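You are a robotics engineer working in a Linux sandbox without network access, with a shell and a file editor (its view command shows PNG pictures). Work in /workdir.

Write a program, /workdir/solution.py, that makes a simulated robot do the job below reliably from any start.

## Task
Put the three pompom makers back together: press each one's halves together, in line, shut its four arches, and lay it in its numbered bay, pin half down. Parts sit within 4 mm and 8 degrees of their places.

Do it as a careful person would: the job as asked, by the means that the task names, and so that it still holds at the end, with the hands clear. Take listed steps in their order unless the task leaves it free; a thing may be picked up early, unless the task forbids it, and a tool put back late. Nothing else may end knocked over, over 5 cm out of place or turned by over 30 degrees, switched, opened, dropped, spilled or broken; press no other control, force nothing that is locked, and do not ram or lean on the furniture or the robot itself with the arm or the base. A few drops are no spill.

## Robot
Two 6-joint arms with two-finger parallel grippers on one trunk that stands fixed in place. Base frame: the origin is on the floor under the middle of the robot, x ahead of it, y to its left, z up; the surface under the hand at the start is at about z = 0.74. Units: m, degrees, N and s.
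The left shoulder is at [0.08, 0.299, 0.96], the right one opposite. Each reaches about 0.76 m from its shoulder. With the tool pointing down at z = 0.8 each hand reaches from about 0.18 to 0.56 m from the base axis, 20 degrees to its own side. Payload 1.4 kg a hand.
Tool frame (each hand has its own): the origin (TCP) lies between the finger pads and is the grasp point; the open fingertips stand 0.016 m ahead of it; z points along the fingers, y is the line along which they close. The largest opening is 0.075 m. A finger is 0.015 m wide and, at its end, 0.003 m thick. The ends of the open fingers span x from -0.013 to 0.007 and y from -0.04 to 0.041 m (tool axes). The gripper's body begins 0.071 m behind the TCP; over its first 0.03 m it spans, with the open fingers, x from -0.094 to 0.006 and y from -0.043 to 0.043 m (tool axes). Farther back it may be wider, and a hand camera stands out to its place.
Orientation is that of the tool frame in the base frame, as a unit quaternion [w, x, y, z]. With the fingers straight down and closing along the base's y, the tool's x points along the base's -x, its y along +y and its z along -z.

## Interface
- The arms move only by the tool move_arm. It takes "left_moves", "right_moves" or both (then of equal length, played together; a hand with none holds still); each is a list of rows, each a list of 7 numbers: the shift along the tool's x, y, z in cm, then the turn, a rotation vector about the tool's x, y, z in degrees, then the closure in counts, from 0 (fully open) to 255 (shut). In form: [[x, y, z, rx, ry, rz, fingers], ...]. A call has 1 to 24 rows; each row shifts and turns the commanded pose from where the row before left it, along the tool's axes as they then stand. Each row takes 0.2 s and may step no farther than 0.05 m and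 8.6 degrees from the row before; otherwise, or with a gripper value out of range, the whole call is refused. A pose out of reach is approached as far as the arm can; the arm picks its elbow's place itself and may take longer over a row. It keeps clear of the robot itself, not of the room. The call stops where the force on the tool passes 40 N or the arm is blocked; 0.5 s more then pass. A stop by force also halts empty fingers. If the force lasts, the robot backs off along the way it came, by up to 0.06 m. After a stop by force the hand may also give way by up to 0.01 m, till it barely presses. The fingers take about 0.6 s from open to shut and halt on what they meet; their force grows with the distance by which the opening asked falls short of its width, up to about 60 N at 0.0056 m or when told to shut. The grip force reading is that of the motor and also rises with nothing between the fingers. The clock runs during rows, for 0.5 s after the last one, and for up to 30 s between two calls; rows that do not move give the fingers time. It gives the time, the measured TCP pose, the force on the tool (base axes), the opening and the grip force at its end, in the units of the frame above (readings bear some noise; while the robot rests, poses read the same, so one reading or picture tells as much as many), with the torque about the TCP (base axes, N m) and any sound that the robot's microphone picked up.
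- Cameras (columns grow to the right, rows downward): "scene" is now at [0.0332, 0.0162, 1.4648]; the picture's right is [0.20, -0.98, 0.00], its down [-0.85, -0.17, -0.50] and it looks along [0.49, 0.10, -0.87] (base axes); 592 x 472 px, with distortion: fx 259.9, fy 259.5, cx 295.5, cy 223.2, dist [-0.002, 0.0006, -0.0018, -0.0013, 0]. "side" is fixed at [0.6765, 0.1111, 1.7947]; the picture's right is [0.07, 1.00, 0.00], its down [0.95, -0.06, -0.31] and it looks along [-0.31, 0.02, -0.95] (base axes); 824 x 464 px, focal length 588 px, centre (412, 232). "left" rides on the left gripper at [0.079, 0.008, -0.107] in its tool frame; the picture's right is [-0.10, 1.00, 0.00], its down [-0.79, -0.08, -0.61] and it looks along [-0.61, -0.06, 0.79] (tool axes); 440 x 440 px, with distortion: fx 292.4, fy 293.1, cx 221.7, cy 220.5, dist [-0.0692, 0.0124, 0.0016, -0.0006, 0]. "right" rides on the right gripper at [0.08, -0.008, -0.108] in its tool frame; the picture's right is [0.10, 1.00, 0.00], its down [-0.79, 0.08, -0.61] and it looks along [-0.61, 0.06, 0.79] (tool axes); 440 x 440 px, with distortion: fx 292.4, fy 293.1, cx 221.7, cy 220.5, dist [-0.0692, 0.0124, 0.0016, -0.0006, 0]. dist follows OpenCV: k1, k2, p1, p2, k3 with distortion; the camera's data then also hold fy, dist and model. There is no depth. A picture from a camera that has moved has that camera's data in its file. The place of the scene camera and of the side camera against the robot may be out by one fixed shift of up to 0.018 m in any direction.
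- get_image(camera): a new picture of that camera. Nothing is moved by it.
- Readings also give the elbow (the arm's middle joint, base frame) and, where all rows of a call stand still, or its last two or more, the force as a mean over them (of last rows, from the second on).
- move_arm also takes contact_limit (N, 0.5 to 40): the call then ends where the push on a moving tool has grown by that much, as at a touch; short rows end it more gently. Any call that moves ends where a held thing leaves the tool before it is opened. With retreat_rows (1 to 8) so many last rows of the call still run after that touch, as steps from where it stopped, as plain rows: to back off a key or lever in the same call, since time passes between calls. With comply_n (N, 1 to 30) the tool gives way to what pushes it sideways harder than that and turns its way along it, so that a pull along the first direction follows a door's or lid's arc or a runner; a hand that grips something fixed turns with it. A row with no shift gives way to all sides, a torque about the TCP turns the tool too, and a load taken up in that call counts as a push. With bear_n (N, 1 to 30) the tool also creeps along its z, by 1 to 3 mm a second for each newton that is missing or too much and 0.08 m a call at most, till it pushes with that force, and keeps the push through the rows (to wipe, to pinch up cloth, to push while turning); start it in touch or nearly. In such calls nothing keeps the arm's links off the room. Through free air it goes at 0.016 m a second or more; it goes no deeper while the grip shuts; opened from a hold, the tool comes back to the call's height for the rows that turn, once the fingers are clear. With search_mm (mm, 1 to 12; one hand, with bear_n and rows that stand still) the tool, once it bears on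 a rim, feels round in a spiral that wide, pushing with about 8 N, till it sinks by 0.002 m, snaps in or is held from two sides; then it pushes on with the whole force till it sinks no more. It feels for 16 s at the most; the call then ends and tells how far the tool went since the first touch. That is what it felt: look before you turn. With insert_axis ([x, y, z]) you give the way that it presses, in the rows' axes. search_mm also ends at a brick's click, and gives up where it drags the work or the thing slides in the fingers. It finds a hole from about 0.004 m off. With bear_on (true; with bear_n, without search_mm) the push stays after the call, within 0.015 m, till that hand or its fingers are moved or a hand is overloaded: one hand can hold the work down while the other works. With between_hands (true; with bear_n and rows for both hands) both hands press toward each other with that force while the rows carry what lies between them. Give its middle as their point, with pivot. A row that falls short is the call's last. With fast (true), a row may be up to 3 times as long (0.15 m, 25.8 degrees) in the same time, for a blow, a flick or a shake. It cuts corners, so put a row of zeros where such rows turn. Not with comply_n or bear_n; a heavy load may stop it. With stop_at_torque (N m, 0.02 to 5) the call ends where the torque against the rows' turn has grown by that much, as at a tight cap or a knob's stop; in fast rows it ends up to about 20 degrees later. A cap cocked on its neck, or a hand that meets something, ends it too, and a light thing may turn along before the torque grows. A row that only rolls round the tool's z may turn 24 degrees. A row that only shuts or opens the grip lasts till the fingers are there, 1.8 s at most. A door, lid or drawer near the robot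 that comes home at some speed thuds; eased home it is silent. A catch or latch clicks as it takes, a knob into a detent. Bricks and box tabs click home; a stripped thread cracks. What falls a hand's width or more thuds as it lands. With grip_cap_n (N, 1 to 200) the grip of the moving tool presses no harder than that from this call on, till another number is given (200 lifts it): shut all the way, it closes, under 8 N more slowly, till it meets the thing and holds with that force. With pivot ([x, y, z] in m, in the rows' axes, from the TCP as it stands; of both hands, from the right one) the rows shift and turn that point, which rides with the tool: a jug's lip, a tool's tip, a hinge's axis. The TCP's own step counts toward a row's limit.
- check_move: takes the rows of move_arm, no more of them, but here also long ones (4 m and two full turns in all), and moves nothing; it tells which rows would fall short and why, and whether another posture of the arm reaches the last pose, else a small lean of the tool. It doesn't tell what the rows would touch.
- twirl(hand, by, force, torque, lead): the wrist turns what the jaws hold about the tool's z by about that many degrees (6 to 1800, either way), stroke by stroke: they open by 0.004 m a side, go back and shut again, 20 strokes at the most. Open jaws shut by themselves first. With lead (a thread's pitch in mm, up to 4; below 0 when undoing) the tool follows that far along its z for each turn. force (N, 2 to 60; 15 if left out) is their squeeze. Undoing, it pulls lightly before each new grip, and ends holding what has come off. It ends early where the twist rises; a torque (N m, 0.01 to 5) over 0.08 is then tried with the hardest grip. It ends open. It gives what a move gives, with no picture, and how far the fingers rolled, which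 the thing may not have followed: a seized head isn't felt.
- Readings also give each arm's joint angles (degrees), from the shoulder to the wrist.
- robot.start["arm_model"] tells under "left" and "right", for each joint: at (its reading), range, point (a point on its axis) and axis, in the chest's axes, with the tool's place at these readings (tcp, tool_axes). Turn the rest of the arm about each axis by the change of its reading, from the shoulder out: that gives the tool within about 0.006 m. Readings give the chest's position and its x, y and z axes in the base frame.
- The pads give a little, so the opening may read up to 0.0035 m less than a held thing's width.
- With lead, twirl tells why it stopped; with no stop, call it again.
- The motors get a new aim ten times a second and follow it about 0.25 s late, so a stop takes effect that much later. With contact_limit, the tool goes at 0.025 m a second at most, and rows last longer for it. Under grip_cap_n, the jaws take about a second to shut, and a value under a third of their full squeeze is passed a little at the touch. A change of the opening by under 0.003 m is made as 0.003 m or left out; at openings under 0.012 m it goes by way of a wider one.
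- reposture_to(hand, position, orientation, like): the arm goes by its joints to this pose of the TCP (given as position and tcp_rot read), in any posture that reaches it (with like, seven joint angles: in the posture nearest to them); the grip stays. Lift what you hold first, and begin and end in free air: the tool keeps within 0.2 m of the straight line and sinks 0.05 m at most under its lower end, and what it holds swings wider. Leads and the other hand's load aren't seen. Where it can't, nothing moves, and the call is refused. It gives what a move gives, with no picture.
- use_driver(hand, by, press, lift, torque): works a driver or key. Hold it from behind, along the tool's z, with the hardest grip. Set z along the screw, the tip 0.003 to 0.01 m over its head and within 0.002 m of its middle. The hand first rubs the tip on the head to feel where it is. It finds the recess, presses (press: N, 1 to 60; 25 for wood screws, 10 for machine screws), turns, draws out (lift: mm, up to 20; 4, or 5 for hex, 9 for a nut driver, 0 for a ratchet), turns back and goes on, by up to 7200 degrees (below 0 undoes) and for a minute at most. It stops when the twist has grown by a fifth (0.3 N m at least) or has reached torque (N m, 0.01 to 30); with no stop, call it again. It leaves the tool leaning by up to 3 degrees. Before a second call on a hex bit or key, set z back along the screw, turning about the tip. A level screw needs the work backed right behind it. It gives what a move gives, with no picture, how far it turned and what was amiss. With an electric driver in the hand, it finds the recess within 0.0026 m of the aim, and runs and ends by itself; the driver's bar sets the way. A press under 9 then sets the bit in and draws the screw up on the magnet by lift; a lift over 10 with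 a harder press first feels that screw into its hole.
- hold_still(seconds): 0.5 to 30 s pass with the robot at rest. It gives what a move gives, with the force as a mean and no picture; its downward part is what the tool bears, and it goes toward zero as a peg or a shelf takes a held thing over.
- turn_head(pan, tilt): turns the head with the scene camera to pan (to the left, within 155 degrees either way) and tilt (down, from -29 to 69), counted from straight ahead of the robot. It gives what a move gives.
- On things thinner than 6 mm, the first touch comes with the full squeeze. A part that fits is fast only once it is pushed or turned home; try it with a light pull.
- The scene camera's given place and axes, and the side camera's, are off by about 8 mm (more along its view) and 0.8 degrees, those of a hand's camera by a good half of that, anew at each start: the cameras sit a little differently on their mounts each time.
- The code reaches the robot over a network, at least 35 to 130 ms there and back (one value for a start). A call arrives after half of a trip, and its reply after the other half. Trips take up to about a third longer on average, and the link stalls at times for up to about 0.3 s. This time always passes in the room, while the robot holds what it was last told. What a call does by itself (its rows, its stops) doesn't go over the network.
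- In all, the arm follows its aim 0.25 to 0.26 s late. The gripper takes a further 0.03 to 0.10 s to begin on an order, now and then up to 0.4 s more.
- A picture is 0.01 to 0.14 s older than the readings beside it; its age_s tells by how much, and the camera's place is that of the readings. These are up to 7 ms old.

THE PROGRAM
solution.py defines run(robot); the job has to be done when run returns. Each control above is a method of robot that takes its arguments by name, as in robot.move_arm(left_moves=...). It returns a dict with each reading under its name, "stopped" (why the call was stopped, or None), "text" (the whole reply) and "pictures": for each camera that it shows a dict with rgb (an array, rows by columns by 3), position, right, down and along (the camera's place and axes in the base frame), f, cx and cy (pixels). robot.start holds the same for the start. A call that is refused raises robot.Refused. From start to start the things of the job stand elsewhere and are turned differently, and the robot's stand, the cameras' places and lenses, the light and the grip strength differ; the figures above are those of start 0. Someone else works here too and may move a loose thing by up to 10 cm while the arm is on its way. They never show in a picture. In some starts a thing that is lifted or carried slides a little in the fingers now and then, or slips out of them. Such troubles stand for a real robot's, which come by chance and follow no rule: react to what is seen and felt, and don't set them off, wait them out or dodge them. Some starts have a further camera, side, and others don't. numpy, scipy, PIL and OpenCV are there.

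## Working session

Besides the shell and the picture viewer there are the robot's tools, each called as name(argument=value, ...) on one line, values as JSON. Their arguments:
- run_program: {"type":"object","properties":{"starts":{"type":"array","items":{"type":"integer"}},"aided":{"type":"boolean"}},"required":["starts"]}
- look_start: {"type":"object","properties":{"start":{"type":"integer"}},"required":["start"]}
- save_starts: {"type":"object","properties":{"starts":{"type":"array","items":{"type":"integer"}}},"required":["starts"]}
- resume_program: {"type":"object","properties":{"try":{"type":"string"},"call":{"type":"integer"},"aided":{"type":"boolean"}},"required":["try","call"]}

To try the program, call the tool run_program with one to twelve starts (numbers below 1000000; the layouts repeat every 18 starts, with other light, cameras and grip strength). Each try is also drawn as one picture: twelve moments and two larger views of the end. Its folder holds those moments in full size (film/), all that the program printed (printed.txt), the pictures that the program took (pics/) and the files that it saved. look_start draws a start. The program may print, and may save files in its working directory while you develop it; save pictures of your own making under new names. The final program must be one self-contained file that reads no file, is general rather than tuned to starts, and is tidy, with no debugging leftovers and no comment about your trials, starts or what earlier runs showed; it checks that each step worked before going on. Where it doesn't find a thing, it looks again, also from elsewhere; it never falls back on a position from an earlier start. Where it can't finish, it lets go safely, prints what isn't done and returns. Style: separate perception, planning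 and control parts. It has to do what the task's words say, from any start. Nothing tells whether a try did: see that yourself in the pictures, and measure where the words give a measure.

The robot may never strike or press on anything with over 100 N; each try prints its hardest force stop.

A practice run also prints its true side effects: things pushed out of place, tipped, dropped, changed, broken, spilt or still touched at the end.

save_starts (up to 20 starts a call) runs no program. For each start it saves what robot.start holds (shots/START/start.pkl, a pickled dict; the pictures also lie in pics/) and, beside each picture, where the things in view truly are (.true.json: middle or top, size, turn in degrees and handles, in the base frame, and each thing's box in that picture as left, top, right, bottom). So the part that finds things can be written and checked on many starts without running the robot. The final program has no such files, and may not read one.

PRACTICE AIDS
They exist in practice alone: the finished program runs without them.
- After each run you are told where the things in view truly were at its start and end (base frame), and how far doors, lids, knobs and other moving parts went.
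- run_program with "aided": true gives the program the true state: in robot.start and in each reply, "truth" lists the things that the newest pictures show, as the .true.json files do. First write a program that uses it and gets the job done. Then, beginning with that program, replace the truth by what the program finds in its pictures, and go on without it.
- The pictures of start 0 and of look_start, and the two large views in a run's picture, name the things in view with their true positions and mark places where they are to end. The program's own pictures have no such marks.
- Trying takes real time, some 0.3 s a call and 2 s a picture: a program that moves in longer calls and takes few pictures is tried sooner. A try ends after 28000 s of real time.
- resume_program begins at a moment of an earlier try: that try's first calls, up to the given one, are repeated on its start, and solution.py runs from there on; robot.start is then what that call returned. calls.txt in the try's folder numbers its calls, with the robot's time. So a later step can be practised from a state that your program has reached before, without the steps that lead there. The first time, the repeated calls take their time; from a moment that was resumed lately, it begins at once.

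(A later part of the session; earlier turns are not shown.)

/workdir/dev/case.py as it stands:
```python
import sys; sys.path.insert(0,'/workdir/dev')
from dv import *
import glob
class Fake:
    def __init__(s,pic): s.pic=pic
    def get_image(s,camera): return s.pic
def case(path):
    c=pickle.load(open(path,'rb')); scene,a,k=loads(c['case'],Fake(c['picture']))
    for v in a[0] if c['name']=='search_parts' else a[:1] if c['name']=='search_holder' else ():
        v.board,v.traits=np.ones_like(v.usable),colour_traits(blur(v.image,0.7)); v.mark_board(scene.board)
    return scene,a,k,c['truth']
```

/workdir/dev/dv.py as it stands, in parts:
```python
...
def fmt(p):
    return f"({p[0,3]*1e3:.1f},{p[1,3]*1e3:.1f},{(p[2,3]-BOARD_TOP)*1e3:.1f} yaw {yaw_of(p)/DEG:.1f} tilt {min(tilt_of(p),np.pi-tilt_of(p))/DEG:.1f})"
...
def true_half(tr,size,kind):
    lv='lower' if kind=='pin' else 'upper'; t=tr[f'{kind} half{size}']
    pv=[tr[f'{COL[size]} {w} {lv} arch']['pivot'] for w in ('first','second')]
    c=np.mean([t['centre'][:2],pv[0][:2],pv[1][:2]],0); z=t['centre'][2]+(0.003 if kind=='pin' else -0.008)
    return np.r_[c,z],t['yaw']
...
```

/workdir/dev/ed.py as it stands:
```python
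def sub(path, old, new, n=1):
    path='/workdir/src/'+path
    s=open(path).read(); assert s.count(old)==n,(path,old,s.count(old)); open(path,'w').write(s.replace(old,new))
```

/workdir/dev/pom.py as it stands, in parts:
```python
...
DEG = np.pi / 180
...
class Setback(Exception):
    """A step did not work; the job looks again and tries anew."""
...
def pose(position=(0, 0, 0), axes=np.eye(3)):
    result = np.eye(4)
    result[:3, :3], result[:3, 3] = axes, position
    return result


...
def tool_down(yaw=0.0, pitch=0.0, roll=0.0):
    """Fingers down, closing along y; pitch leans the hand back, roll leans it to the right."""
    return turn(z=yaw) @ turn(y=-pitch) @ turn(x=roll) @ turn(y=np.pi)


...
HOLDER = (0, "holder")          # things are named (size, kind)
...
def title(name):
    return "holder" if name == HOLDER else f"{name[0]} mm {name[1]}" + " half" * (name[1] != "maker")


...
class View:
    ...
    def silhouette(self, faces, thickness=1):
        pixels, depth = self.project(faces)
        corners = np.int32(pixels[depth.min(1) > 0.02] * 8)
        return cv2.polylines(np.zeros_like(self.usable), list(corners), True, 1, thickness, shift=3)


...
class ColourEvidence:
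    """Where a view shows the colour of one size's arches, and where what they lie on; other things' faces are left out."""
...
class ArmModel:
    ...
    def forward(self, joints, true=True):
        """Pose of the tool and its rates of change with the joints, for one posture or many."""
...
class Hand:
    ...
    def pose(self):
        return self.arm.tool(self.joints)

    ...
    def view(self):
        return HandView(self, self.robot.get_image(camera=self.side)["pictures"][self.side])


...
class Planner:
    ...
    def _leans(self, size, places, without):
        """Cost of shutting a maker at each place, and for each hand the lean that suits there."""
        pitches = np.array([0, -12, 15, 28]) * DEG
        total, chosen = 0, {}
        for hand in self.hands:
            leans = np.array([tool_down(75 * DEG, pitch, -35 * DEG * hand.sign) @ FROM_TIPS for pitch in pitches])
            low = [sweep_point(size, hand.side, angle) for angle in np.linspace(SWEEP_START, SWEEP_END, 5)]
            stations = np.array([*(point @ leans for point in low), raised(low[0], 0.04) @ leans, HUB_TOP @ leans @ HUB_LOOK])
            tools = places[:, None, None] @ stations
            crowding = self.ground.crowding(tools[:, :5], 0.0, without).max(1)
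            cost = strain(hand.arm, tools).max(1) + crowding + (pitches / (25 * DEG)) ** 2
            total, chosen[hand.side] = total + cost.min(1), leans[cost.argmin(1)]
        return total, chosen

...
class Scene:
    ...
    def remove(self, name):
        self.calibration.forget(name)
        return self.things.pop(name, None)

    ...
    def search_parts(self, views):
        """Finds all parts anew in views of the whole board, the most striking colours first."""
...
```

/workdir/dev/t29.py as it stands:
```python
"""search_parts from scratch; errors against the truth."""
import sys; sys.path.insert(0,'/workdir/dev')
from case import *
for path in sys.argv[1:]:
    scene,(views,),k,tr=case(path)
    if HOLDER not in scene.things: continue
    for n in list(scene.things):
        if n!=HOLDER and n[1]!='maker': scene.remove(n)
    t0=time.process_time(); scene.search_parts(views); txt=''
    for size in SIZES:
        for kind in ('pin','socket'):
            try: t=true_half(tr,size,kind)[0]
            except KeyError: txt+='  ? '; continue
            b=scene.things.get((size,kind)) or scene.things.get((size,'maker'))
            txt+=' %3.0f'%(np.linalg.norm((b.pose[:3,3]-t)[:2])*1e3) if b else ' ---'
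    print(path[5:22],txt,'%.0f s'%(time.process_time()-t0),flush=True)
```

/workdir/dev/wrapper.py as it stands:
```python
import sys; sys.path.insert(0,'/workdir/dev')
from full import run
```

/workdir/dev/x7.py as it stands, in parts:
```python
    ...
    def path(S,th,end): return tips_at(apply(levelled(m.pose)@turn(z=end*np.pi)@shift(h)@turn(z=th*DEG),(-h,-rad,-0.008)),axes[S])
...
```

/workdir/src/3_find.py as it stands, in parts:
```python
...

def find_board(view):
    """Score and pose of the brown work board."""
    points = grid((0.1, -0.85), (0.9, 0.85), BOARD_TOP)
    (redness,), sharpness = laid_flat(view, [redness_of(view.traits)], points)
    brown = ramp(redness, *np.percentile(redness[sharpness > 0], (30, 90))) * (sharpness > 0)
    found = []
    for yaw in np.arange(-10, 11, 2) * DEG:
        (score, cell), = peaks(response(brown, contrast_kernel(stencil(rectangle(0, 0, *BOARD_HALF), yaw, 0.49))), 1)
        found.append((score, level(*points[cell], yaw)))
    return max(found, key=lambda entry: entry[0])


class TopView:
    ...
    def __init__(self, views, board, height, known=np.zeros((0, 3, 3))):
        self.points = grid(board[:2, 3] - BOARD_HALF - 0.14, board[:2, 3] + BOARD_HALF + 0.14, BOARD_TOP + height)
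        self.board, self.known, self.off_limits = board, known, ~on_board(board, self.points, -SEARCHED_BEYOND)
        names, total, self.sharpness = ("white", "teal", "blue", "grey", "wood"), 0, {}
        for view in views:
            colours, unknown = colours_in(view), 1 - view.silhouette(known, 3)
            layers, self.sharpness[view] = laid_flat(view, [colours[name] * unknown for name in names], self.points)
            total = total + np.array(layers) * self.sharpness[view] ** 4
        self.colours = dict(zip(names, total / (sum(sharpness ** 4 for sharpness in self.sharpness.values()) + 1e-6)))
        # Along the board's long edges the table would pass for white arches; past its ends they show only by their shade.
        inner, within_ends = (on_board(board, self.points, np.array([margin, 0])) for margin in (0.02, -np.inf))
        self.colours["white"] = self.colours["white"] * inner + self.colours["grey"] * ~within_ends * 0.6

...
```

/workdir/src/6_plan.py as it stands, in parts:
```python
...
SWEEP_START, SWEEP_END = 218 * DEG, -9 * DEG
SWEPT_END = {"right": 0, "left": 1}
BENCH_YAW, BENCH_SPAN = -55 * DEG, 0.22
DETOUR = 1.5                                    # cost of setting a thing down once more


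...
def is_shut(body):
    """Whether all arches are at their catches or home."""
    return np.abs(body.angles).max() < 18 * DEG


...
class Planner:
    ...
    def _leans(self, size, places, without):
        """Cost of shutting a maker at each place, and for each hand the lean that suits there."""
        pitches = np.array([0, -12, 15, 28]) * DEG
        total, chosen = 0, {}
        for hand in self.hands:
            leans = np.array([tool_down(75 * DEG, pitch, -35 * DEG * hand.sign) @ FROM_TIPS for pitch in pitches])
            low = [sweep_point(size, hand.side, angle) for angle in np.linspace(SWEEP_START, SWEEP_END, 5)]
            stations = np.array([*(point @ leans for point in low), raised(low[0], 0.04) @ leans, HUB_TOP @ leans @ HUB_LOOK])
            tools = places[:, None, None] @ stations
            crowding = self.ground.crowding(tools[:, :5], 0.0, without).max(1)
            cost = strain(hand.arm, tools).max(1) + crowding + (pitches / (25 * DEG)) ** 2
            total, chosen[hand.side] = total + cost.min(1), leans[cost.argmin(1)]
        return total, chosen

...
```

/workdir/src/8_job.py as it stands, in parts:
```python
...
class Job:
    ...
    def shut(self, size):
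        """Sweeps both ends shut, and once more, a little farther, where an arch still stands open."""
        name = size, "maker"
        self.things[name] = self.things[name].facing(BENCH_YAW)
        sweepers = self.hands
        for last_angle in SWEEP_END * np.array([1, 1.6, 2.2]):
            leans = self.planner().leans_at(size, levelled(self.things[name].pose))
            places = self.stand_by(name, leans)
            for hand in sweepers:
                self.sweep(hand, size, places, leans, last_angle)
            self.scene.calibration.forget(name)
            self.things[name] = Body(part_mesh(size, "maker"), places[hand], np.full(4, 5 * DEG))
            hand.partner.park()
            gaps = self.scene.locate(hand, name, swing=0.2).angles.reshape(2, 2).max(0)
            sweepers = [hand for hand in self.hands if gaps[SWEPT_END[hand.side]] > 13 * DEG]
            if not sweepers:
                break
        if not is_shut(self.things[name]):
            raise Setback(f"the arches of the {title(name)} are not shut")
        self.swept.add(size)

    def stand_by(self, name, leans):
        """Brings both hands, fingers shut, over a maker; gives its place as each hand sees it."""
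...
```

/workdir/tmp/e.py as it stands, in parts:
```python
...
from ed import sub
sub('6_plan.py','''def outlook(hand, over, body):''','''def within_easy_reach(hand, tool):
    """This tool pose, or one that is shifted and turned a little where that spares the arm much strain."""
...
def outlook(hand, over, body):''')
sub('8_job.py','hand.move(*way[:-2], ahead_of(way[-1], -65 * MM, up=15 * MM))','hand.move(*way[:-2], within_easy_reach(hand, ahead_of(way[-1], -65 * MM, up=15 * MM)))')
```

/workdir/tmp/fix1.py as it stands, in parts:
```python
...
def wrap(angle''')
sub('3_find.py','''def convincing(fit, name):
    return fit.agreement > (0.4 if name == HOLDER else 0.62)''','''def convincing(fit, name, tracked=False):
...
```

```bash
cd /workdir; export OMP_NUM_THREADS=1 OPENBLAS_NUM_THREADS=1; rm -rf tmp/src_053; cp -r src tmp/src_053
python - <<'E'
import sys; sys.path.insert(0,'dev')
from ed import sub
sub('6_plan.py','''SWEPT_END = {"right": 0, "left": 1}
''','''SWEPT_END = {"right": 0, "left": 1}
# In degrees, the best first. The right fingers push with their sloping backs, which meet the hub too early if they lean forward.
SWEEP_PITCHES = {"right": (12, 0, 20, 28), "left": (0, -12, 15, 28)}
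''')
sub('6_plan.py','''        pitches = np.array([0, -12, 15, 28]) * DEG
        total, chosen = 0, {}
        for hand in self.hands:
''','''        total, chosen = 0, {}
        for hand in self.hands:
            pitches = np.array(SWEEP_PITCHES[hand.side]) * DEG
''')
sub('6_plan.py','crowding + (pitches / (25 * DEG)) ** 2','crowding + ((pitches - pitches[0]) / (25 * DEG)) ** 2')
sub('8_job.py','''            sweepers = [hand for hand in self.hands if gaps[SWEPT_END[hand.side]] > 13 * DEG]
            if not sweepers:
                break
        if not is_shut(self.things[name]):
            raise Setback(f"the arches of the {title(name)} are not shut")
        self.swept.add(size)
''','''            sweepers = [hand for hand in self.hands if gaps[SWEPT_END[hand.side]] > 13 * DEG]
            if is_shut(self.things[name]):
                self.swept.add(size)
            if not sweepers:
                break
        if not is_shut(self.things[name]):
            raise Setback(f"the arches of the {title(name)} are not shut")
''')
sub('3_find.py','''def find_board(view):''','''def enclosed(layer):
    """The layer less what reaches in unbroken from its left or its right, as the floor beyond the table does."""
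    return (layer - np.minimum.accumulate(layer, 1) - np.minimum.accumulate(layer[:, ::-1], 1)[:, ::-1]).clip(0)


def find_board(view):''')
sub('3_find.py','''        # Along the board's long edges the table would pass''','''        self.colours["grey"] = enclosed(self.colours["grey"])
        # Along the board's long edges the table would pass''')
E
python dev/build.py
(python dev/dry.py 0 9 > tmp/dry_new_a.txt 2>&1 &); python dev/dry.py 9 18 > tmp/dry_new_b.txt 2>&1; sleep 5; cat tmp/dry_new_?.txt | sed -E 's/ (PIN|[psm][LR])[^ ]*//g'; grep "^5 " tmp/dry_new_a.txt tmp/dry_old_a.txt
```

```text
0 6s | 48@(0.37,0.05,-85)3.2 lean0/12 | 38@(0.36,0.05,-70)1.7 lean0/12 | 58@(0.35,0.10,-70)2.1 lean-12/12
1 10s | 38@(0.36,-0.00,-70)1.8 lean0/12 | 58@(0.35,-0.00,-70)2.1 lean-12/12 | 48@(0.36,0.07,-55)2.0 lean-12/12
2 12s | 38@(0.34,0.10,-70)3.7 [58 lean-12/12 | 48@(0.35,0.12,-70)4.0 [58 lean-12/12 | 58@(0.34,0.12,-70)3.8 lean-12/12
3 19s | 38@(0.42,0.05,-55)2.8 lean0/20 | 48@(0.44,0.02,-55)1.7 lean0/20 | 58@(0.44,-0.01,-55)1.7 lean0/20
4 9s | 38@(0.36,-0.08,-70)3.4 [48 lean0/12 | 48@(0.36,-0.00,-70)2.1 lean0/12 | 58@(0.35,-0.00,-70)2.1 lean-12/12
5 8s | 38@(0.32,0.04,-70)3.2 lean-12/12 | 48@(0.32,-0.08,-70)5.3 [48 lean-12/0 | 58@(0.34,-0.18,-70)6.7 [58 lean-12/0
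6 7s | 38@(0.37,0.07,-55)1.7 lean0/12 | 48@(0.36,0.07,-55)1.9 lean-12/12 | 58@(0.35,-0.00,-70)2.4 lean-12/12
7 8s | 38@(0.37,0.07,-55)1.7 lean0/12 | 48@(0.36,0.07,-55)2.0 lean-12/12 | 58@(0.35,-0.00,-70)2.1 lean-12/12
8 18s | 48@(0.45,-0.08,-40)2.7 lean0/28 | 38@(0.44,-0.08,-55)2.9 lean0/12 | 58@(0.44,-0.01,-55)3.0 lean0/20
9 7s | 48@(0.36,-0.06,-70)1.9 lean0/12 | 38@(0.36,-0.00,-70)1.8 lean0/12 | 58@(0.35,-0.00,-70)2.1 lean-12/12
10 9s | 38@(0.39,-0.15,-70)3.0 lean0/12 | 48@(0.37,0.15,-55)3.0 lean-12/20 | 58@(0.35,-0.00,-70)2.1 lean-12/12
11 9s | 38@(0.40,-0.03,-55)2.4 lean0/12 | 48@(0.40,-0.03,-55)1.5 lean0/12 | 58@(0.40,0.02,-55)1.6 lean0/12
12 20s | 38@(0.44,-0.06,-55)1.7 lean0/12 | 48@(0.44,-0.01,-55)1.7 lean0/20 | 58@(0.44,-0.01,-55)3.1 lean0/20
13 11s | 38@(0.37,0.10,-70)2.1 lean0/12 | 48@(0.40,0.04,-55)1.6 lean0/12 | 58@(0.40,-0.00,-70)1.8 lean0/12
14 17s | 38@(0.42,-0.03,-55)2.0 lean0/12 | 48@(0.44,-0.01,-55)3.1 lean0/20 | 58@(0.44,-0.01,-55)3.1 lean0/20
15 15s | 48@(0.40,-0.11,-55)2.8 lean0/12 | 38@(0.44,-0.06,-55)3.0 lean0/12 | 58@(0.44,-0.00,-55)2.1 lean0/20
16 7s | 38@(0.35,0.10,-85)3.0 lean0/0 | 48@(0.39,-0.08,-55)3.3 [48 lean0/12 | 58@(0.36,-0.05,-55)2.1 lean-12/12
17 14s | 38@(0.40,0.02,-40)3.2 lean0/20 | 48@(0.45,-0.03,-55)1.6 lean0/20 | 58@(0.44,-0.03,-55)1.9 lean0/20
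tmp/dry_new_a.txt:5 8s | 38@(0.32,0.04,-70)3.2 pL0:0.0 sR0:0.1 lean-12/12 PINl0,-15:0.0 mL10:0.3 | 48@(0.32,-0.08,-70)5.3 [48 sR0:0.0] pL0:0.1 sR0:0.2 lean-12/0 PINr0,-15:0.0 mL20:1.1 | 58@(0.34,-0.18,-70)6.7 [58 sR0:0.2] pL28:1.1 sR0:0.1 lean-12/0 PINr0,-15:0.0 mR20:0.8
tmp/dry_old_a.txt:5 7s | 38@(0.31,-0.01,-85)3.3 pL0:0.1 sR0:0.3 lean-12/-12 PINl0,-15:0.0 mL10:0.3 | 48@(0.31,0.07,-85)3.5 pL0:0.2 sR0:0.3 lean-12/-12 PINl0,-15:0.0 mL-10:0.6 | 58@(0.30,0.02,-85)6.5 pL0:0.2 sR0:0.3 lean-12/-12 PINl0,-15:0.0 mR20:0.8
```

```bash
cd /workdir; export OMP_NUM_THREADS=1 OPENBLAS_NUM_THREADS=1; cat dev/tr.py | head -20; (python dev/dry.py 23 400 36 > tmp/dry_new_a.txt 2>&1 &); python dev/dry.py 41 400 36 > tmp/dry_new_b.txt 2>&1; sleep 15; cat tmp/dry_new_?.txt | sed -E 's/ (PIN|[psm][LR])[^ ]*//g'
```

```text
import json,numpy as np
def truth(s):
    T={}
    for k in (s%18,s%18+18):
      for c in ('scene','side','left','right'):
        try:
            for t in json.load(open(f'/workdir/shots/{k}/pics/000_{c}.true.json'))['things']: T[(t['name'],tuple(t.get('size',())))]=t
        except FileNotFoundError: pass
    out={}
    for (k,sz),t in T.items():
        if 'half' in k: out[(int(round(sz[0]*1000-31)),k.split()[0])]=(*t['centre'][:2],np.radians(t['yaw']))
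        if k=='work board': out['board']=t['centre'][:2]
        if k=='maker holder': out['holder']=(*t['centre'][:2],np.radians(t['yaw']+90))
    if 'board' not in out and 'holder' not in out: out['board']=[0.536,-0.13] if s%18==8 else [0.436,-0.03]
    if 'board' not in out: out['board']=[out['holder'][0]-0.094,round((out['holder'][1]-0.02)/0.05)*0.05+0.02]
    if 'holder' not in out: out['holder']=(out['board'][0]+0.094,out['board'][1]-0.003,0)
    return out
23 8s | 38@(0.32,0.07,-70)3.4 lean-12/12 | 48@(0.32,-0.08,-70)5.2 [48 lean-12/0 | 58@(0.34,-0.18,-70)6.7 [58 lean-12/0
59 9s | 38@(0.32,0.04,-70)4.5 lean-12/12 | 48@(0.32,-0.08,-70)5.3 [48 lean-12/0 | 58@(0.36,-0.18,-40)5.2 lean-12/12
95 9s | 38@(0.32,0.04,-70)3.1 lean-12/12 | 48@(0.32,-0.08,-70)5.3 [48 lean-12/0 | 58@(0.34,-0.18,-70)6.8 [58 lean-12/0
131 8s | 38@(0.32,0.04,-70)3.3 lean-12/12 | 48@(0.32,-0.08,-70)5.2 [48 lean-12/0 | 58@(0.36,-0.18,-40)5.3 lean-12/12
167 7s | 38@(0.32,0.12,-70)1.7 lean-12/0 | 48@(0.34,0.12,-85)3.8 lean0/0 | 58@(0.37,-0.18,-40)5.5 lean-12/20
203 8s | 38@(0.32,0.04,-70)3.3 lean-12/12 | 48@(0.32,-0.08,-70)5.3 [48 lean-12/0 | 58@(0.34,-0.18,-70)6.7 [58 lean-12/0
239 9s | 38@(0.31,-0.08,-70)5.5 [48 lean-12/0 | 48@(0.37,-0.18,-40)6.0 [48 lean-12/20 | 58@(0.37,-0.21,-55)5.2 lean-12/20
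275 8s | 38@(0.32,0.04,-70)3.3 lean-12/12 | 48@(0.32,-0.08,-70)6.8 [48 [58 lean-12/0 | 58@(0.34,-0.18,-70)5.2 lean-12/0
311 7s | 38@(0.34,-0.08,-70)3.3 lean-12/12 | 48@(0.34,-0.08,-70)3.3 lean-12/12 | 58@(0.36,-0.16,-40)4.7 lean-12/12
347 9s | 38@(0.32,0.07,-70)4.2 lean-12/0 | 48@(0.36,-0.16,-40)4.9 [48 lean-12/12 | 58@(0.36,-0.16,-40)4.7 lean-12/12
383 6s | 38@(0.31,-0.16,-70)7.2 [48 lean-12/0 | 48@(0.35,-0.21,-40)8.3 [58 lean-12/12 FAIL no bench
41 8s | 38@(0.32,0.04,-70)3.3 lean-12/12 | 48@(0.32,-0.08,-70)6.7 [48 [58 lean-12/0 | 58@(0.34,-0.18,-70)5.1 lean-12/0
77 7s | 38@(0.32,0.04,-70)3.2 lean-12/12 | 48@(0.32,-0.08,-70)5.3 [48 lean-12/0 | 58@(0.36,-0.18,-40)5.2 lean-12/12
113 8s | 38@(0.31,-0.10,-70)6.2 [48 lean-12/0 | 48@(0.34,0.20,-70)8.2 [58 lean-12/12 FAIL no bench
149 8s | 38@(0.32,-0.10,-70)4.9 [48 lean-12/0 | 48@(0.32,-0.13,-70)6.3 [48 lean-12/0 | 58@(0.32,-0.21,-70)9.1 [58 lean-12/0
185 8s | 38@(0.32,0.10,-70)3.2 lean-12/12 | 48@(0.32,-0.10,-70)5.3 [58 lean-12/0 | 58@(0.32,-0.10,-70)5.4 lean-12/0
221 8s | 38@(0.32,0.04,-70)3.4 lean-12/12 | 48@(0.32,-0.08,-70)5.7 [48 lean-12/0 | 58@(0.34,-0.18,-70)6.7 [58 lean-12/0
257 8s | 38@(0.32,0.04,-70)3.2 lean-12/12 | 48@(0.32,-0.08,-70)5.3 [48 lean-12/0 | 58@(0.36,-0.18,-40)5.2 lean-12/12
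293 8s | 48@(0.32,-0.10,-70)3.9 lean-12/0 | 38@(0.35,-0.13,-40)4.0 lean-12/12 | 58@(0.36,-0.18,-40)5.2 lean-12/12
329 8s | 48@(0.32,-0.13,-70)5.8 [58 lean-12/0 | 38@(0.34,-0.13,-55)4.6 lean-12/12 | 58@(0.34,-0.21,-70)8.1 [58 lean-12/0
365 7s | 38@(0.32,0.04,-70)3.3 lean-12/12 | 48@(0.32,-0.08,-70)5.3 [48 lean-12/0 | 58@(0.36,-0.18,-40)5.2 lean-12/12
```

```bash
cd /workdir; export OMP_NUM_THREADS=1 OPENBLAS_NUM_THREADS=1
python - <<'E'
import sys; sys.path.insert(0,'dev')
from ed import sub
sub('6_plan.py','''# In degrees, the best first. The right fingers push with their sloping backs, which meet the hub too early if they lean forward.
SWEEP_PITCHES = {"right": (12, 0, 20, 28), "left": (0, -12, 15, 28)}
''','''# Cost of each pitch in degrees; the right fingers push with their sloping backs, which meet the hub early if they lean forward.
SWEEP_PITCHES = {"right": {-12: 5, 0: 0.25, 12: 0, 20: 0.1, 28: 0.4}, "left": {-12: 0.25, 0: 0, 15: 0.35, 28: 1.25}}
''')
sub('6_plan.py','''            pitches = np.array(SWEEP_PITCHES[hand.side]) * DEG
''','''            pitches = SWEEP_PITCHES[hand.side]
''')
sub('6_plan.py','tool_down(75 * DEG, pitch, -35','tool_down(75 * DEG, pitch * DEG, -35')
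sub('6_plan.py','crowding + ((pitches - pitches[0]) / (25 * DEG)) ** 2','crowding + list(pitches.values())')
E
python dev/build.py; grep -n "def _leans" -A16 dev/pom.py
(for s in 5 113 383 149 329; do python dev/dry.py $s $((s+1)); done > tmp/dry_new_a.txt 2>&1 &); python dev/dry.py 18 40 > tmp/dry_new_b.txt 2>&1; cat tmp/dry_new_?.txt | sed -E 's/ (PIN|[psm][LR])[^ ]*//g'
```

```text
1666:    def _leans(self, size, places, without):
1667-        """Cost of shutting a maker at each place, and for each hand the lean that suits there."""
1668-        total, chosen = 0, {}
1669-        for hand in self.hands:
1670-            pitches = SWEEP_PITCHES[hand.side]
1671-            leans = np.array([tool_down(75 * DEG, pitch * DEG, -35 * DEG * hand.sign) @ FROM_TIPS for pitch in pitches])
1672-            low = [sweep_point(size, hand.side, angle) for angle in np.linspace(SWEEP_START, SWEEP_END, 5)]
1673-            stations = np.array([*(point @ leans for point in low), raised(low[0], 0.04) @ leans, HUB_TOP @ leans @ HUB_LOOK])
1674-            tools = places[:, None, None] @ stations
1675-            crowding = self.ground.crowding(tools[:, :5], 0.0, without).max(1)
1676-            cost = strain(hand.arm, tools).max(1) + crowding + list(pitches.values())
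1677-            total, chosen[hand.side] = total + cost.min(1), leans[cost.argmin(1)]
1678-        return total, chosen
1679-
1680-    def _joining_cost(self, size, place):
1681-        """Cost of bringing the socket half onto a pin half here, directly or with a change of grip."""
1682-        socket = size, "socket"
5 9s | 38@(0.32,0.04,-70)3.3 lean-12/12 | 48@(0.32,-0.08,-70)5.3 [48 lean-12/0 | 58@(0.34,-0.18,-70)6.8 [58 lean-12/0
113 12s | 38@(0.31,-0.10,-70)6.2 [48 lean-12/0 | 48@(0.34,0.20,-70)8.2 [58 lean-12/12 | 58@(0.30,-0.18,-85)17.1 [58 lean-12/-12
383 9s | 38@(0.31,-0.16,-70)7.2 [48 lean-12/0 | 48@(0.35,-0.21,-40)8.3 [58 lean-12/12 | 58@(0.30,0.12,-85)17.9 lean-12/-12
149 10s | 38@(0.32,-0.10,-70)5.0 [48 lean-12/0 | 48@(0.32,-0.13,-70)6.3 [48 lean-12/0 | 58@(0.32,-0.21,-70)9.1 [58 lean-12/0
329 10s | 48@(0.32,-0.13,-70)5.9 [58 lean-12/0 | 38@(0.34,-0.13,-55)4.7 lean-12/12 | 58@(0.34,-0.21,-70)8.2 [58 lean-12/0
18 7s | 38@(0.37,0.07,-55)1.6 lean0/12 | 48@(0.37,0.07,-70)1.7 lean0/12 | 58@(0.37,-0.11,-55)2.0 lean-12/12
19 9s | 38@(0.36,-0.00,-70)1.9 lean0/12 | 48@(0.36,-0.00,-70)2.1 lean0/12 | 58@(0.35,-0.00,-70)2.1 lean-12/12
20 15s | 38@(0.36,0.10,-70)3.4 [58 lean0/12 | 48@(0.35,0.10,-70)2.4 lean-12/12 | 58@(0.35,0.12,-70)2.7 lean-12/12
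21 16s | 38@(0.44,0.05,-55)1.9 lean0/20 | 48@(0.44,0.02,-55)2.0 lean0/20 | 58@(0.44,-0.03,-55)1.7 lean0/20
22 7s | 38@(0.36,0.07,-70)2.1 lean0/12 | 48@(0.34,-0.06,-70)2.3 lean-12/12 | 58@(0.35,0.10,-70)2.3 lean-12/12
23 9s | 38@(0.32,0.07,-70)3.4 lean-12/12 | 48@(0.32,-0.08,-70)5.2 [48 lean-12/0 | 58@(0.34,-0.18,-70)6.8 [58 lean-12/0
24 14s | 38@(0.37,0.07,-55)1.7 lean0/12 | 58@(0.35,0.04,-70)2.1 lean-12/12 | 48@(0.36,0.07,-55)2.2 lean-12/12
25 5s | 38@(0.35,-0.06,-55)2.1 lean-12/20 | 48@(0.34,-0.00,-70)2.3 lean-12/12 | 58@(0.34,-0.03,-70)3.1 lean-12/12
26 22s | 48@(0.44,-0.03,-55)1.7 lean0/20 | 38@(0.44,-0.05,-55)2.9 lean0/12 | 58@(0.44,-0.01,-55)3.1 lean0/20
27 6s | 48@(0.36,-0.08,-70)2.0 lean0/12 | 38@(0.36,-0.00,-70)1.8 lean0/12 | 58@(0.35,-0.00,-70)2.1 lean-12/12
28 6s | 38@(0.36,0.05,-70)1.8 lean0/12 | 48@(0.36,-0.00,-70)1.9 lean0/12 | 58@(0.35,-0.00,-70)2.1 lean-12/12
29 13s | 48@(0.40,0.02,-55)1.6 lean0/12 | 58@(0.40,0.02,-55)1.6 lean0/12 | 38@(0.40,-0.01,-55)2.7 lean0/12
30 17s | 38@(0.44,-0.06,-55)1.7 lean0/12 | 48@(0.44,-0.01,-55)1.7 lean0/20 | 58@(0.44,-0.01,-55)3.0 lean0/20
31 11s | 38@(0.39,0.07,-55)2.0 lean0/12 | 48@(0.40,0.02,-55)1.6 lean0/12 | 58@(0.40,-0.00,-70)2.8 lean0/12
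32 21s | 38@(0.44,-0.06,-55)2.9 lean0/12 | 48@(0.44,-0.01,-55)3.1 lean0/20 | 58@(0.44,-0.01,-55)3.1 lean0/20
33 17s | 38@(0.42,-0.03,-55)2.0 lean0/12 | 48@(0.44,-0.00,-55)2.0 lean0/20 | 58@(0.44,-0.00,-55)3.1 lean0/20
34 6s | 38@(0.35,0.07,-55)2.0 lean-12/12 | 48@(0.36,0.10,-70)2.2 lean0/12 | 58@(0.36,-0.05,-55)2.0 lean-12/12
35 17s | 38@(0.40,-0.01,-55)2.7 lean0/12 | 48@(0.44,-0.03,-40)2.3 lean0/28 | 58@(0.44,-0.01,-55)3.1 lean0/20
36 14s | 38@(0.37,-0.01,-70)3.3 [48 lean0/12 | 48@(0.36,0.02,-70)2.0 lean0/12 | 58@(0.35,0.10,-70)3.6 lean-12/12
37 10s | 38@(0.34,-0.08,-70)2.4 lean-12/12 | 58@(0.35,-0.00,-70)2.0 lean-12/12 | 48@(0.36,0.07,-55)2.1 lean-12/12
38 13s | 38@(0.32,0.02,-70)3.3 lean-12/12 | 48@(0.35,0.12,-70)4.2 [58 lean-12/12 | 58@(0.35,0.15,-70)3.8 lean-12/12
39 20s | 38@(0.44,0.05,-55)1.9 lean0/20 | 48@(0.42,0.05,-70)2.1 lean0/12 | 58@(0.44,-0.03,-55)1.9 lean0/20
```

```bash
cd /workdir; export OMP_NUM_THREADS=1 OPENBLAS_NUM_THREADS=1
(python dev/t29.py runs/054_start1104/c0{23,43,84}_search_parts.pkl runs/041_start1{08,32,36}/c08*_search_parts.pkl > tmp/a.txt 2>&1 &) ; python dev/t29.py runs/041_start1{39,67,74}/c0[89]*_search_parts.pkl runs/042_start1{08,67,74}/c08*_search_parts.pkl runs/034_start164/c019_search_parts.pkl; sleep 10; cat tmp/a.txt; cp dev/wrapper.py solution.py
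```

```text
041_start139/c089    4   4   5   6   2   2 9 s
041_start167/c088   23  17  23  15  23  16 10 s
041_start174/c091    7  16  10   8   9   8 10 s
042_start108/c089    3  12   6   1   4   3 9 s
042_start167/c088   22  16  23  15  23  14 10 s
042_start174/c089    8  17   8   7   9   7 10 s
034_start164/c019    8 ---   8   7   4   7 36 s
054_start1104/c02   13   9  12  11   8   7 13 s
054_start1104/c04   12   9  10   7   7   6 10 s
054_start1104/c08    8 ---   7  10   6   7 43 s
041_start108/c088    4  12   4   2   3   3 8 s
```

```bash
cd /workdir; export OMP_NUM_THREADS=1 OPENBLAS_NUM_THREADS=1; cat tmp/a.txt; cat > tmp/m3.py <<'E'
import sys; sys.path.insert(0,'/workdir/dev')
from case import *
import pom
for path in sys.argv[1:]:
    scene,(views,),k,tr=case(path)
    for n in list(scene.things):
        if n!=HOLDER and n[1]!='maker': scene.remove(n)
    t=true_half(tr,38,'socket')[0]; print(path,t)
    _s=pom.sight; _f=pom.best_fits; _b=ColourEvidence.bears_out; near=[False]
    def bf(view,*a,**k):
        f=_f(view,*a,**k)
        if near[0]: print('      view',views.index(view),round(f[0].agreement,2),fmt(f[0].body.pose),(f[0].body.angles/DEG).round())
        return f
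    def bo(s,fit):
        ok=_b(s,fit)
        if near[0]:
            faces,arches=fit.body.faces(),fit.body.mesh.link>0
            hub,arms=(s.view.silhouette(faces[c])*s.weight for c in (~arches,arches))
            print('        bears',ok,round(fit.agreement,2),'grey',np.average(s.grey,weights=hub+1e-6).round(2),'alike',np.average(s.alike,weights=arms*(1-hub)+1e-6).round(2))
        return ok
    def sight(top,name,guess,*a,**k):
        near[0]=name[0]==38 and np.linalg.norm((guess.pose[:3,3]-t)[:2])<0.04
        s=_s(top,name,guess,*a,**k)
        if name[0]==38 and (near[0] or s): print('  ',name,fmt(guess.pose),(guess.angles/DEG).round(),s and (round(s.fit.agreement,2),fmt(s.fit.body.pose)))
        return s
    pom.sight=sight; pom.best_fits=bf; ColourEvidence.bears_out=bo; scene.search_parts(views); pom.sight=_s; pom.best_fits=_f; ColourEvidence.bears_out=_b
E
(python tmp/m3.py runs/034_start164/c019_search_parts.pkl > tmp/b.txt 2>&1 &); python tmp/m3.py runs/054_start1104/c084_search_parts.pkl; sleep 3; cat tmp/b.txt
```

```text
054_start1104/c02   13   9  12  11   8   7 13 s
054_start1104/c04   12   9  10   7   7   6 10 s
054_start1104/c08    8 ---   7  10   6   7 43 s
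041_start108/c088    4  12   4   2   3   3 8 s
041_start132/c089   11   1   6   8   5   7 38 s
runs/054_start1104/c084_search_parts.pkl [ 0.35 -0.47  0.75]
   (38, 'pin') (370.0,30.0,16.0 yaw 110.0 tilt 0.0) [169. 169.] (0.95, '(369.5,29.9,14.1 yaw 110.2 tilt 0.5)')
   (38, 'socket') (370.0,30.0,0.0 yaw 110.0 tilt 0.0) [169. 169.] (0.84, '(373.9,28.1,-3.5 yaw 108.4 tilt 8.0)')
      view 6 0.82 (353.9,-470.1,12.8 yaw 101.3 tilt 4.1) [171. 167.]
        bears False 0.82 grey 0.11 alike 0.85
      view 7 0.83 (358.8,-470.1,10.1 yaw 101.5 tilt 4.7) [171. 166.]
        bears False 0.83 grey 0.15 alike 0.88
   (38, 'pin') (354.0,-468.0,16.0 yaw 100.0 tilt 0.0) [169. 169.] None
      view 6 0.84 (355.9,-471.1,-4.7 yaw 100.1 tilt 0.1) [170. 167.]
        bears False 0.84 grey 0.18 alike 0.86
      view 7 0.83 (357.1,-469.4,0.6 yaw 100.7 tilt 3.3) [167. 167.]
        bears False 0.83 grey 0.27 alike 0.87
   (38, 'socket') (354.0,-468.0,0.0 yaw 100.0 tilt 0.0) [169. 169.] None
   (38, 'pin') (344.0,-414.0,16.0 yaw 100.0 tilt 0.0) [0. 0.] (0.66, '(350.0,-411.7,9.2 yaw 96.2 tilt 0.7)')
   (38, 'pin') (366.0,28.0,16.0 yaw 115.0 tilt 0.0) [150. 170.] (0.95, '(369.5,29.8,14.0 yaw 110.5 tilt 0.3)')
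   (38, 'socket') (366.0,28.0,0.0 yaw 115.0 tilt 0.0) [150. 170.] (0.84, '(373.8,28.0,-4.0 yaw 108.9 tilt 7.9)')
      view 6 0.83 (360.8,-473.3,-6.8 yaw 97.7 tilt 12.1) [167. 166. 168. 164.]
        bears False 0.83 grey 0.14 alike 0.87
      view 7 0.87 (359.0,-469.4,2.7 yaw 100.2 tilt 11.7) [166. 166. 168. 165.]
        bears False 0.87 grey 0.19 alike 0.87
   (38, 'maker') (358.0,-468.0,16.0 yaw 105.0 tilt 0.0) [170. 150. 170. 150.] None
      view 6 0.82 (353.9,-470.1,12.8 yaw 101.5 tilt 4.2) [170. 166.]
        bears False 0.82 grey 0.11 alike 0.85
      view 7 0.81 (356.8,-470.3,12.7 yaw 103.1 tilt 4.4) [167. 165.]
        bears False 0.81 grey 0.15 alike 0.87
   (38, 'pin') (358.0,-468.0,16.0 yaw 105.0 tilt 0.0) [170. 150.] None
      view 6 0.84 (355.9,-471.2,-4.7 yaw 100.4 tilt 0.1) [169. 166.]
        bears False 0.84 grey 0.18 alike 0.86
      view 7 0.82 (357.7,-469.5,-1.5 yaw 100.8 tilt 0.9) [169. 166.]
        bears False 0.82 grey 0.28 alike 0.87
   (38, 'socket') (358.0,-468.0,0.0 yaw 105.0 tilt 0.0) [170. 150.] None
   (38, 'pin') (344.0,-414.0,16.0 yaw 100.0 tilt 0.0) [0. 0.] (0.66, '(350.0,-411.7,9.2 yaw 96.2 tilt 0.7)')
runs/034_start164/c019_search_parts.pkl [ 0.38 -0.53  0.75]
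   (38, 'pin') (378.0,120.0,16.0 yaw 15.0 tilt 0.0) [169. 169.] (0.96, '(377.8,117.8,16.5 yaw 15.7 tilt 0.8)')
      view 5 0.86 (376.3,-532.0,20.4 yaw 121.0 tilt 3.5) [169. 167.]
        bears True 0.86 grey 0.3 alike 0.96
   (38, 'pin') (378.0,-532.0,16.0 yaw 120.0 tilt 0.0) [169. 169.] (0.86, '(376.3,-532.0,20.4 yaw 121.0 tilt 3.5)')
      view 5 0.84 (377.2,-532.7,3.5 yaw 118.8 tilt 4.3) [172. 173.]
        bears True 0.84 grey 0.58 alike 0.96
   (38, 'socket') (378.0,-532.0,0.0 yaw 120.0 tilt 0.0) [169. 169.] (0.84, '(377.2,-532.7,3.5 yaw 118.8 tilt 4.3)')
   (38, 'pin') (378.0,120.0,16.0 yaw 15.0 tilt 0.0) [170. 170.] (0.96, '(377.8,117.8,16.5 yaw 15.7 tilt 0.8)')
      view 5 0.5 (403.2,-512.9,0.8 yaw -1.5 tilt 10.1) [171. 107. 175. 108.]
      view 5 0.94 (405.0,-514.3,-1.7 yaw -2.9 tilt 11.9) [118. 109. 119. 108.]
        bears False 0.94 grey 0.1 alike 0.93
      view 4 0.14 (407.3,-520.3,-21.9 yaw 4.4 tilt 2.5) [173. 105. 169. 105.]
        bears False 0.14 grey 0.13 alike 0.43
   (38, 'maker') (392.0,-506.0,16.0 yaw 0.0 tilt 0.0) [170. 110. 170. 110.] None
      view 5 0.71 (390.2,-509.1,21.1 yaw -4.3 tilt 4.3) [172. 115.]
      view 5 0.88 (389.0,-511.4,21.8 yaw -9.8 tilt 5.4) [110. 121.]
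        bears False 0.88 grey 0.11 alike 0.9
      view 4 0.07 (390.0,-495.4,21.2 yaw 4.5 tilt 4.2) [165. 107.]
        bears False 0.07 grey 0.06 alike 0.54
   (38, 'pin') (392.0,-506.0,16.0 yaw 0.0 tilt 0.0) [170. 110.] None
      view 5 0.86 (392.2,-509.9,2.7 yaw -5.7 tilt 5.2) [171. 117.]
      view 5 0.86 (391.5,-509.9,3.3 yaw -6.6 tilt 6.0) [ -0. 118.]
        bears False 0.86 grey 0.1 alike 0.9
      view 4 0.14 (393.3,-502.4,-1.2 yaw 0.4 tilt 4.8) [169. 111.]
        bears False 0.14 grey 0.17 alike 0.54
   (38, 'socket') (392.0,-506.0,0.0 yaw 0.0 tilt 0.0) [170. 110.] None
      view 5 0.92 (388.8,-536.4,0.9 yaw 123.1 tilt 8.4) [161. 176. 162. 172.]
        bears True 0.92 grey 0.38 alike 0.91
      view 4 0.83 (391.0,-539.0,-2.8 yaw 128.8 tilt 6.3) [160. 170. 160. 170.]
        bears True 0.83 grey 0.43 alike 0.86
   (38, 'maker') (382.0,-528.0,16.0 yaw 130.0 tilt 0.0) [160. 170. 160. 170.] None
      view 5 0.88 (380.5,-530.3,20.5 yaw 128.8 tilt 2.0) [161. 167.]
        bears True 0.88 grey 0.31 alike 0.96
   (38, 'pin') (382.0,-528.0,16.0 yaw 130.0 tilt 0.0) [160. 170.] (0.88, '(380.5,-530.3,20.5 yaw 128.8 tilt 2.0)')
      view 5 0.86 (383.4,-531.2,3.5 yaw 128.6 tilt 0.9) [161. 167.]
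        bears True 0.86 grey 0.58 alike 0.96
   (38, 'socket') (382.0,-528.0,0.0 yaw 130.0 tilt 0.0) [160. 170.] (0.86, '(383.4,-531.2,3.5 yaw 128.6 tilt 0.9)')
      view 5 0.6 (370.9,-500.1,12.6 yaw 146.9 tilt 6.5) [ 99.  -8. 107.   5.]
        bears False 0.6 grey 0.17 alike 0.4
      view 4 0.53 (366.6,-512.5,3.1 yaw 141.6 tilt 4.2) [ 93.  -3. 111.   0.]
      view 4 0.64 (370.3,-514.1,-5.4 yaw 142.6 tilt 9.5) [ 92. 172. 114. 170.]
        bears False 0.64 grey 0.3 alike 0.4
   (38, 'maker') (366.0,-502.0,16.0 yaw 145.0 tilt 0.0) [100.   0. 100.   0.] None
      view 5 0.64 (367.6,-507.4,17.9 yaw 142.0 tilt 1.7) [103.  -5.]
        bears False 0.64 grey 0.31 alike 0.46
      view 4 0.6 (366.5,-501.4,17.7 yaw 144.9 tilt 2.0) [103.  -5.]
        bears False 0.6 grey 0.32 alike 0.39
   (38, 'pin') (366.0,-502.0,16.0 yaw 145.0 tilt 0.0) [100.   0.] None
      view 5 0.63 (375.7,-501.3,-2.2 yaw 144.9 tilt 2.7) [108.  -7.]
        bears False 0.63 grey 0.13 alike 0.48
      view 4 0.41 (368.8,-506.4,-7.7 yaw 139.2 tilt 2.7) [103.  -0.]
        bears True 0.41 grey 0.37 alike 0.36
   (38, 'socket') (366.0,-502.0,0.0 yaw 145.0 tilt 0.0) [100.   0.] None
```

```bash
cd /workdir; ls; cat dev/wrapper.py | head -80; diff tmp/sol_053.py dev/pom.py
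```

```text
dev
pics
runs
shots
solution.py
src
start0
tmp
tools_view.py
import sys; sys.path.insert(0,'/workdir/dev')
from full import run
773a774,778
> def enclosed(layer):
>     """The layer less what reaches in unbroken from its left or its right, as the floor beyond the table does."""
>     return (layer - np.minimum.accumulate(layer, 1) - np.minimum.accumulate(layer[:, ::-1], 1)[:, ::-1]).clip(0)
> 
> 
797a803
>         self.colours["grey"] = enclosed(self.colours["grey"])
1381a1388,1389
> # Cost of each pitch in degrees; the right fingers push with their sloping backs, which meet the hub early if they lean forward.
> SWEEP_PITCHES = {"right": {-12: 5, 0: 0.25, 12: 0, 20: 0.1, 28: 0.4}, "left": {-12: 0.25, 0: 0, 15: 0.35, 28: 1.25}}
1660d1667
<         pitches = np.array([0, -12, 15, 28]) * DEG
1663c1670,1671
<             leans = np.array([tool_down(75 * DEG, pitch, -35 * DEG * hand.sign) @ FROM_TIPS for pitch in pitches])
---
>             pitches = SWEEP_PITCHES[hand.side]
>             leans = np.array([tool_down(75 * DEG, pitch * DEG, -35 * DEG * hand.sign) @ FROM_TIPS for pitch in pitches])
1668c1676
<             cost = strain(hand.arm, tools).max(1) + crowding + (pitches / (25 * DEG)) ** 2
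---
>             cost = strain(hand.arm, tools).max(1) + crowding + list(pitches.values())
2150a2159,2160
>             if is_shut(self.things[name]):
>                 self.swept.add(size)
2155d2164
<         self.swept.add(size)
```

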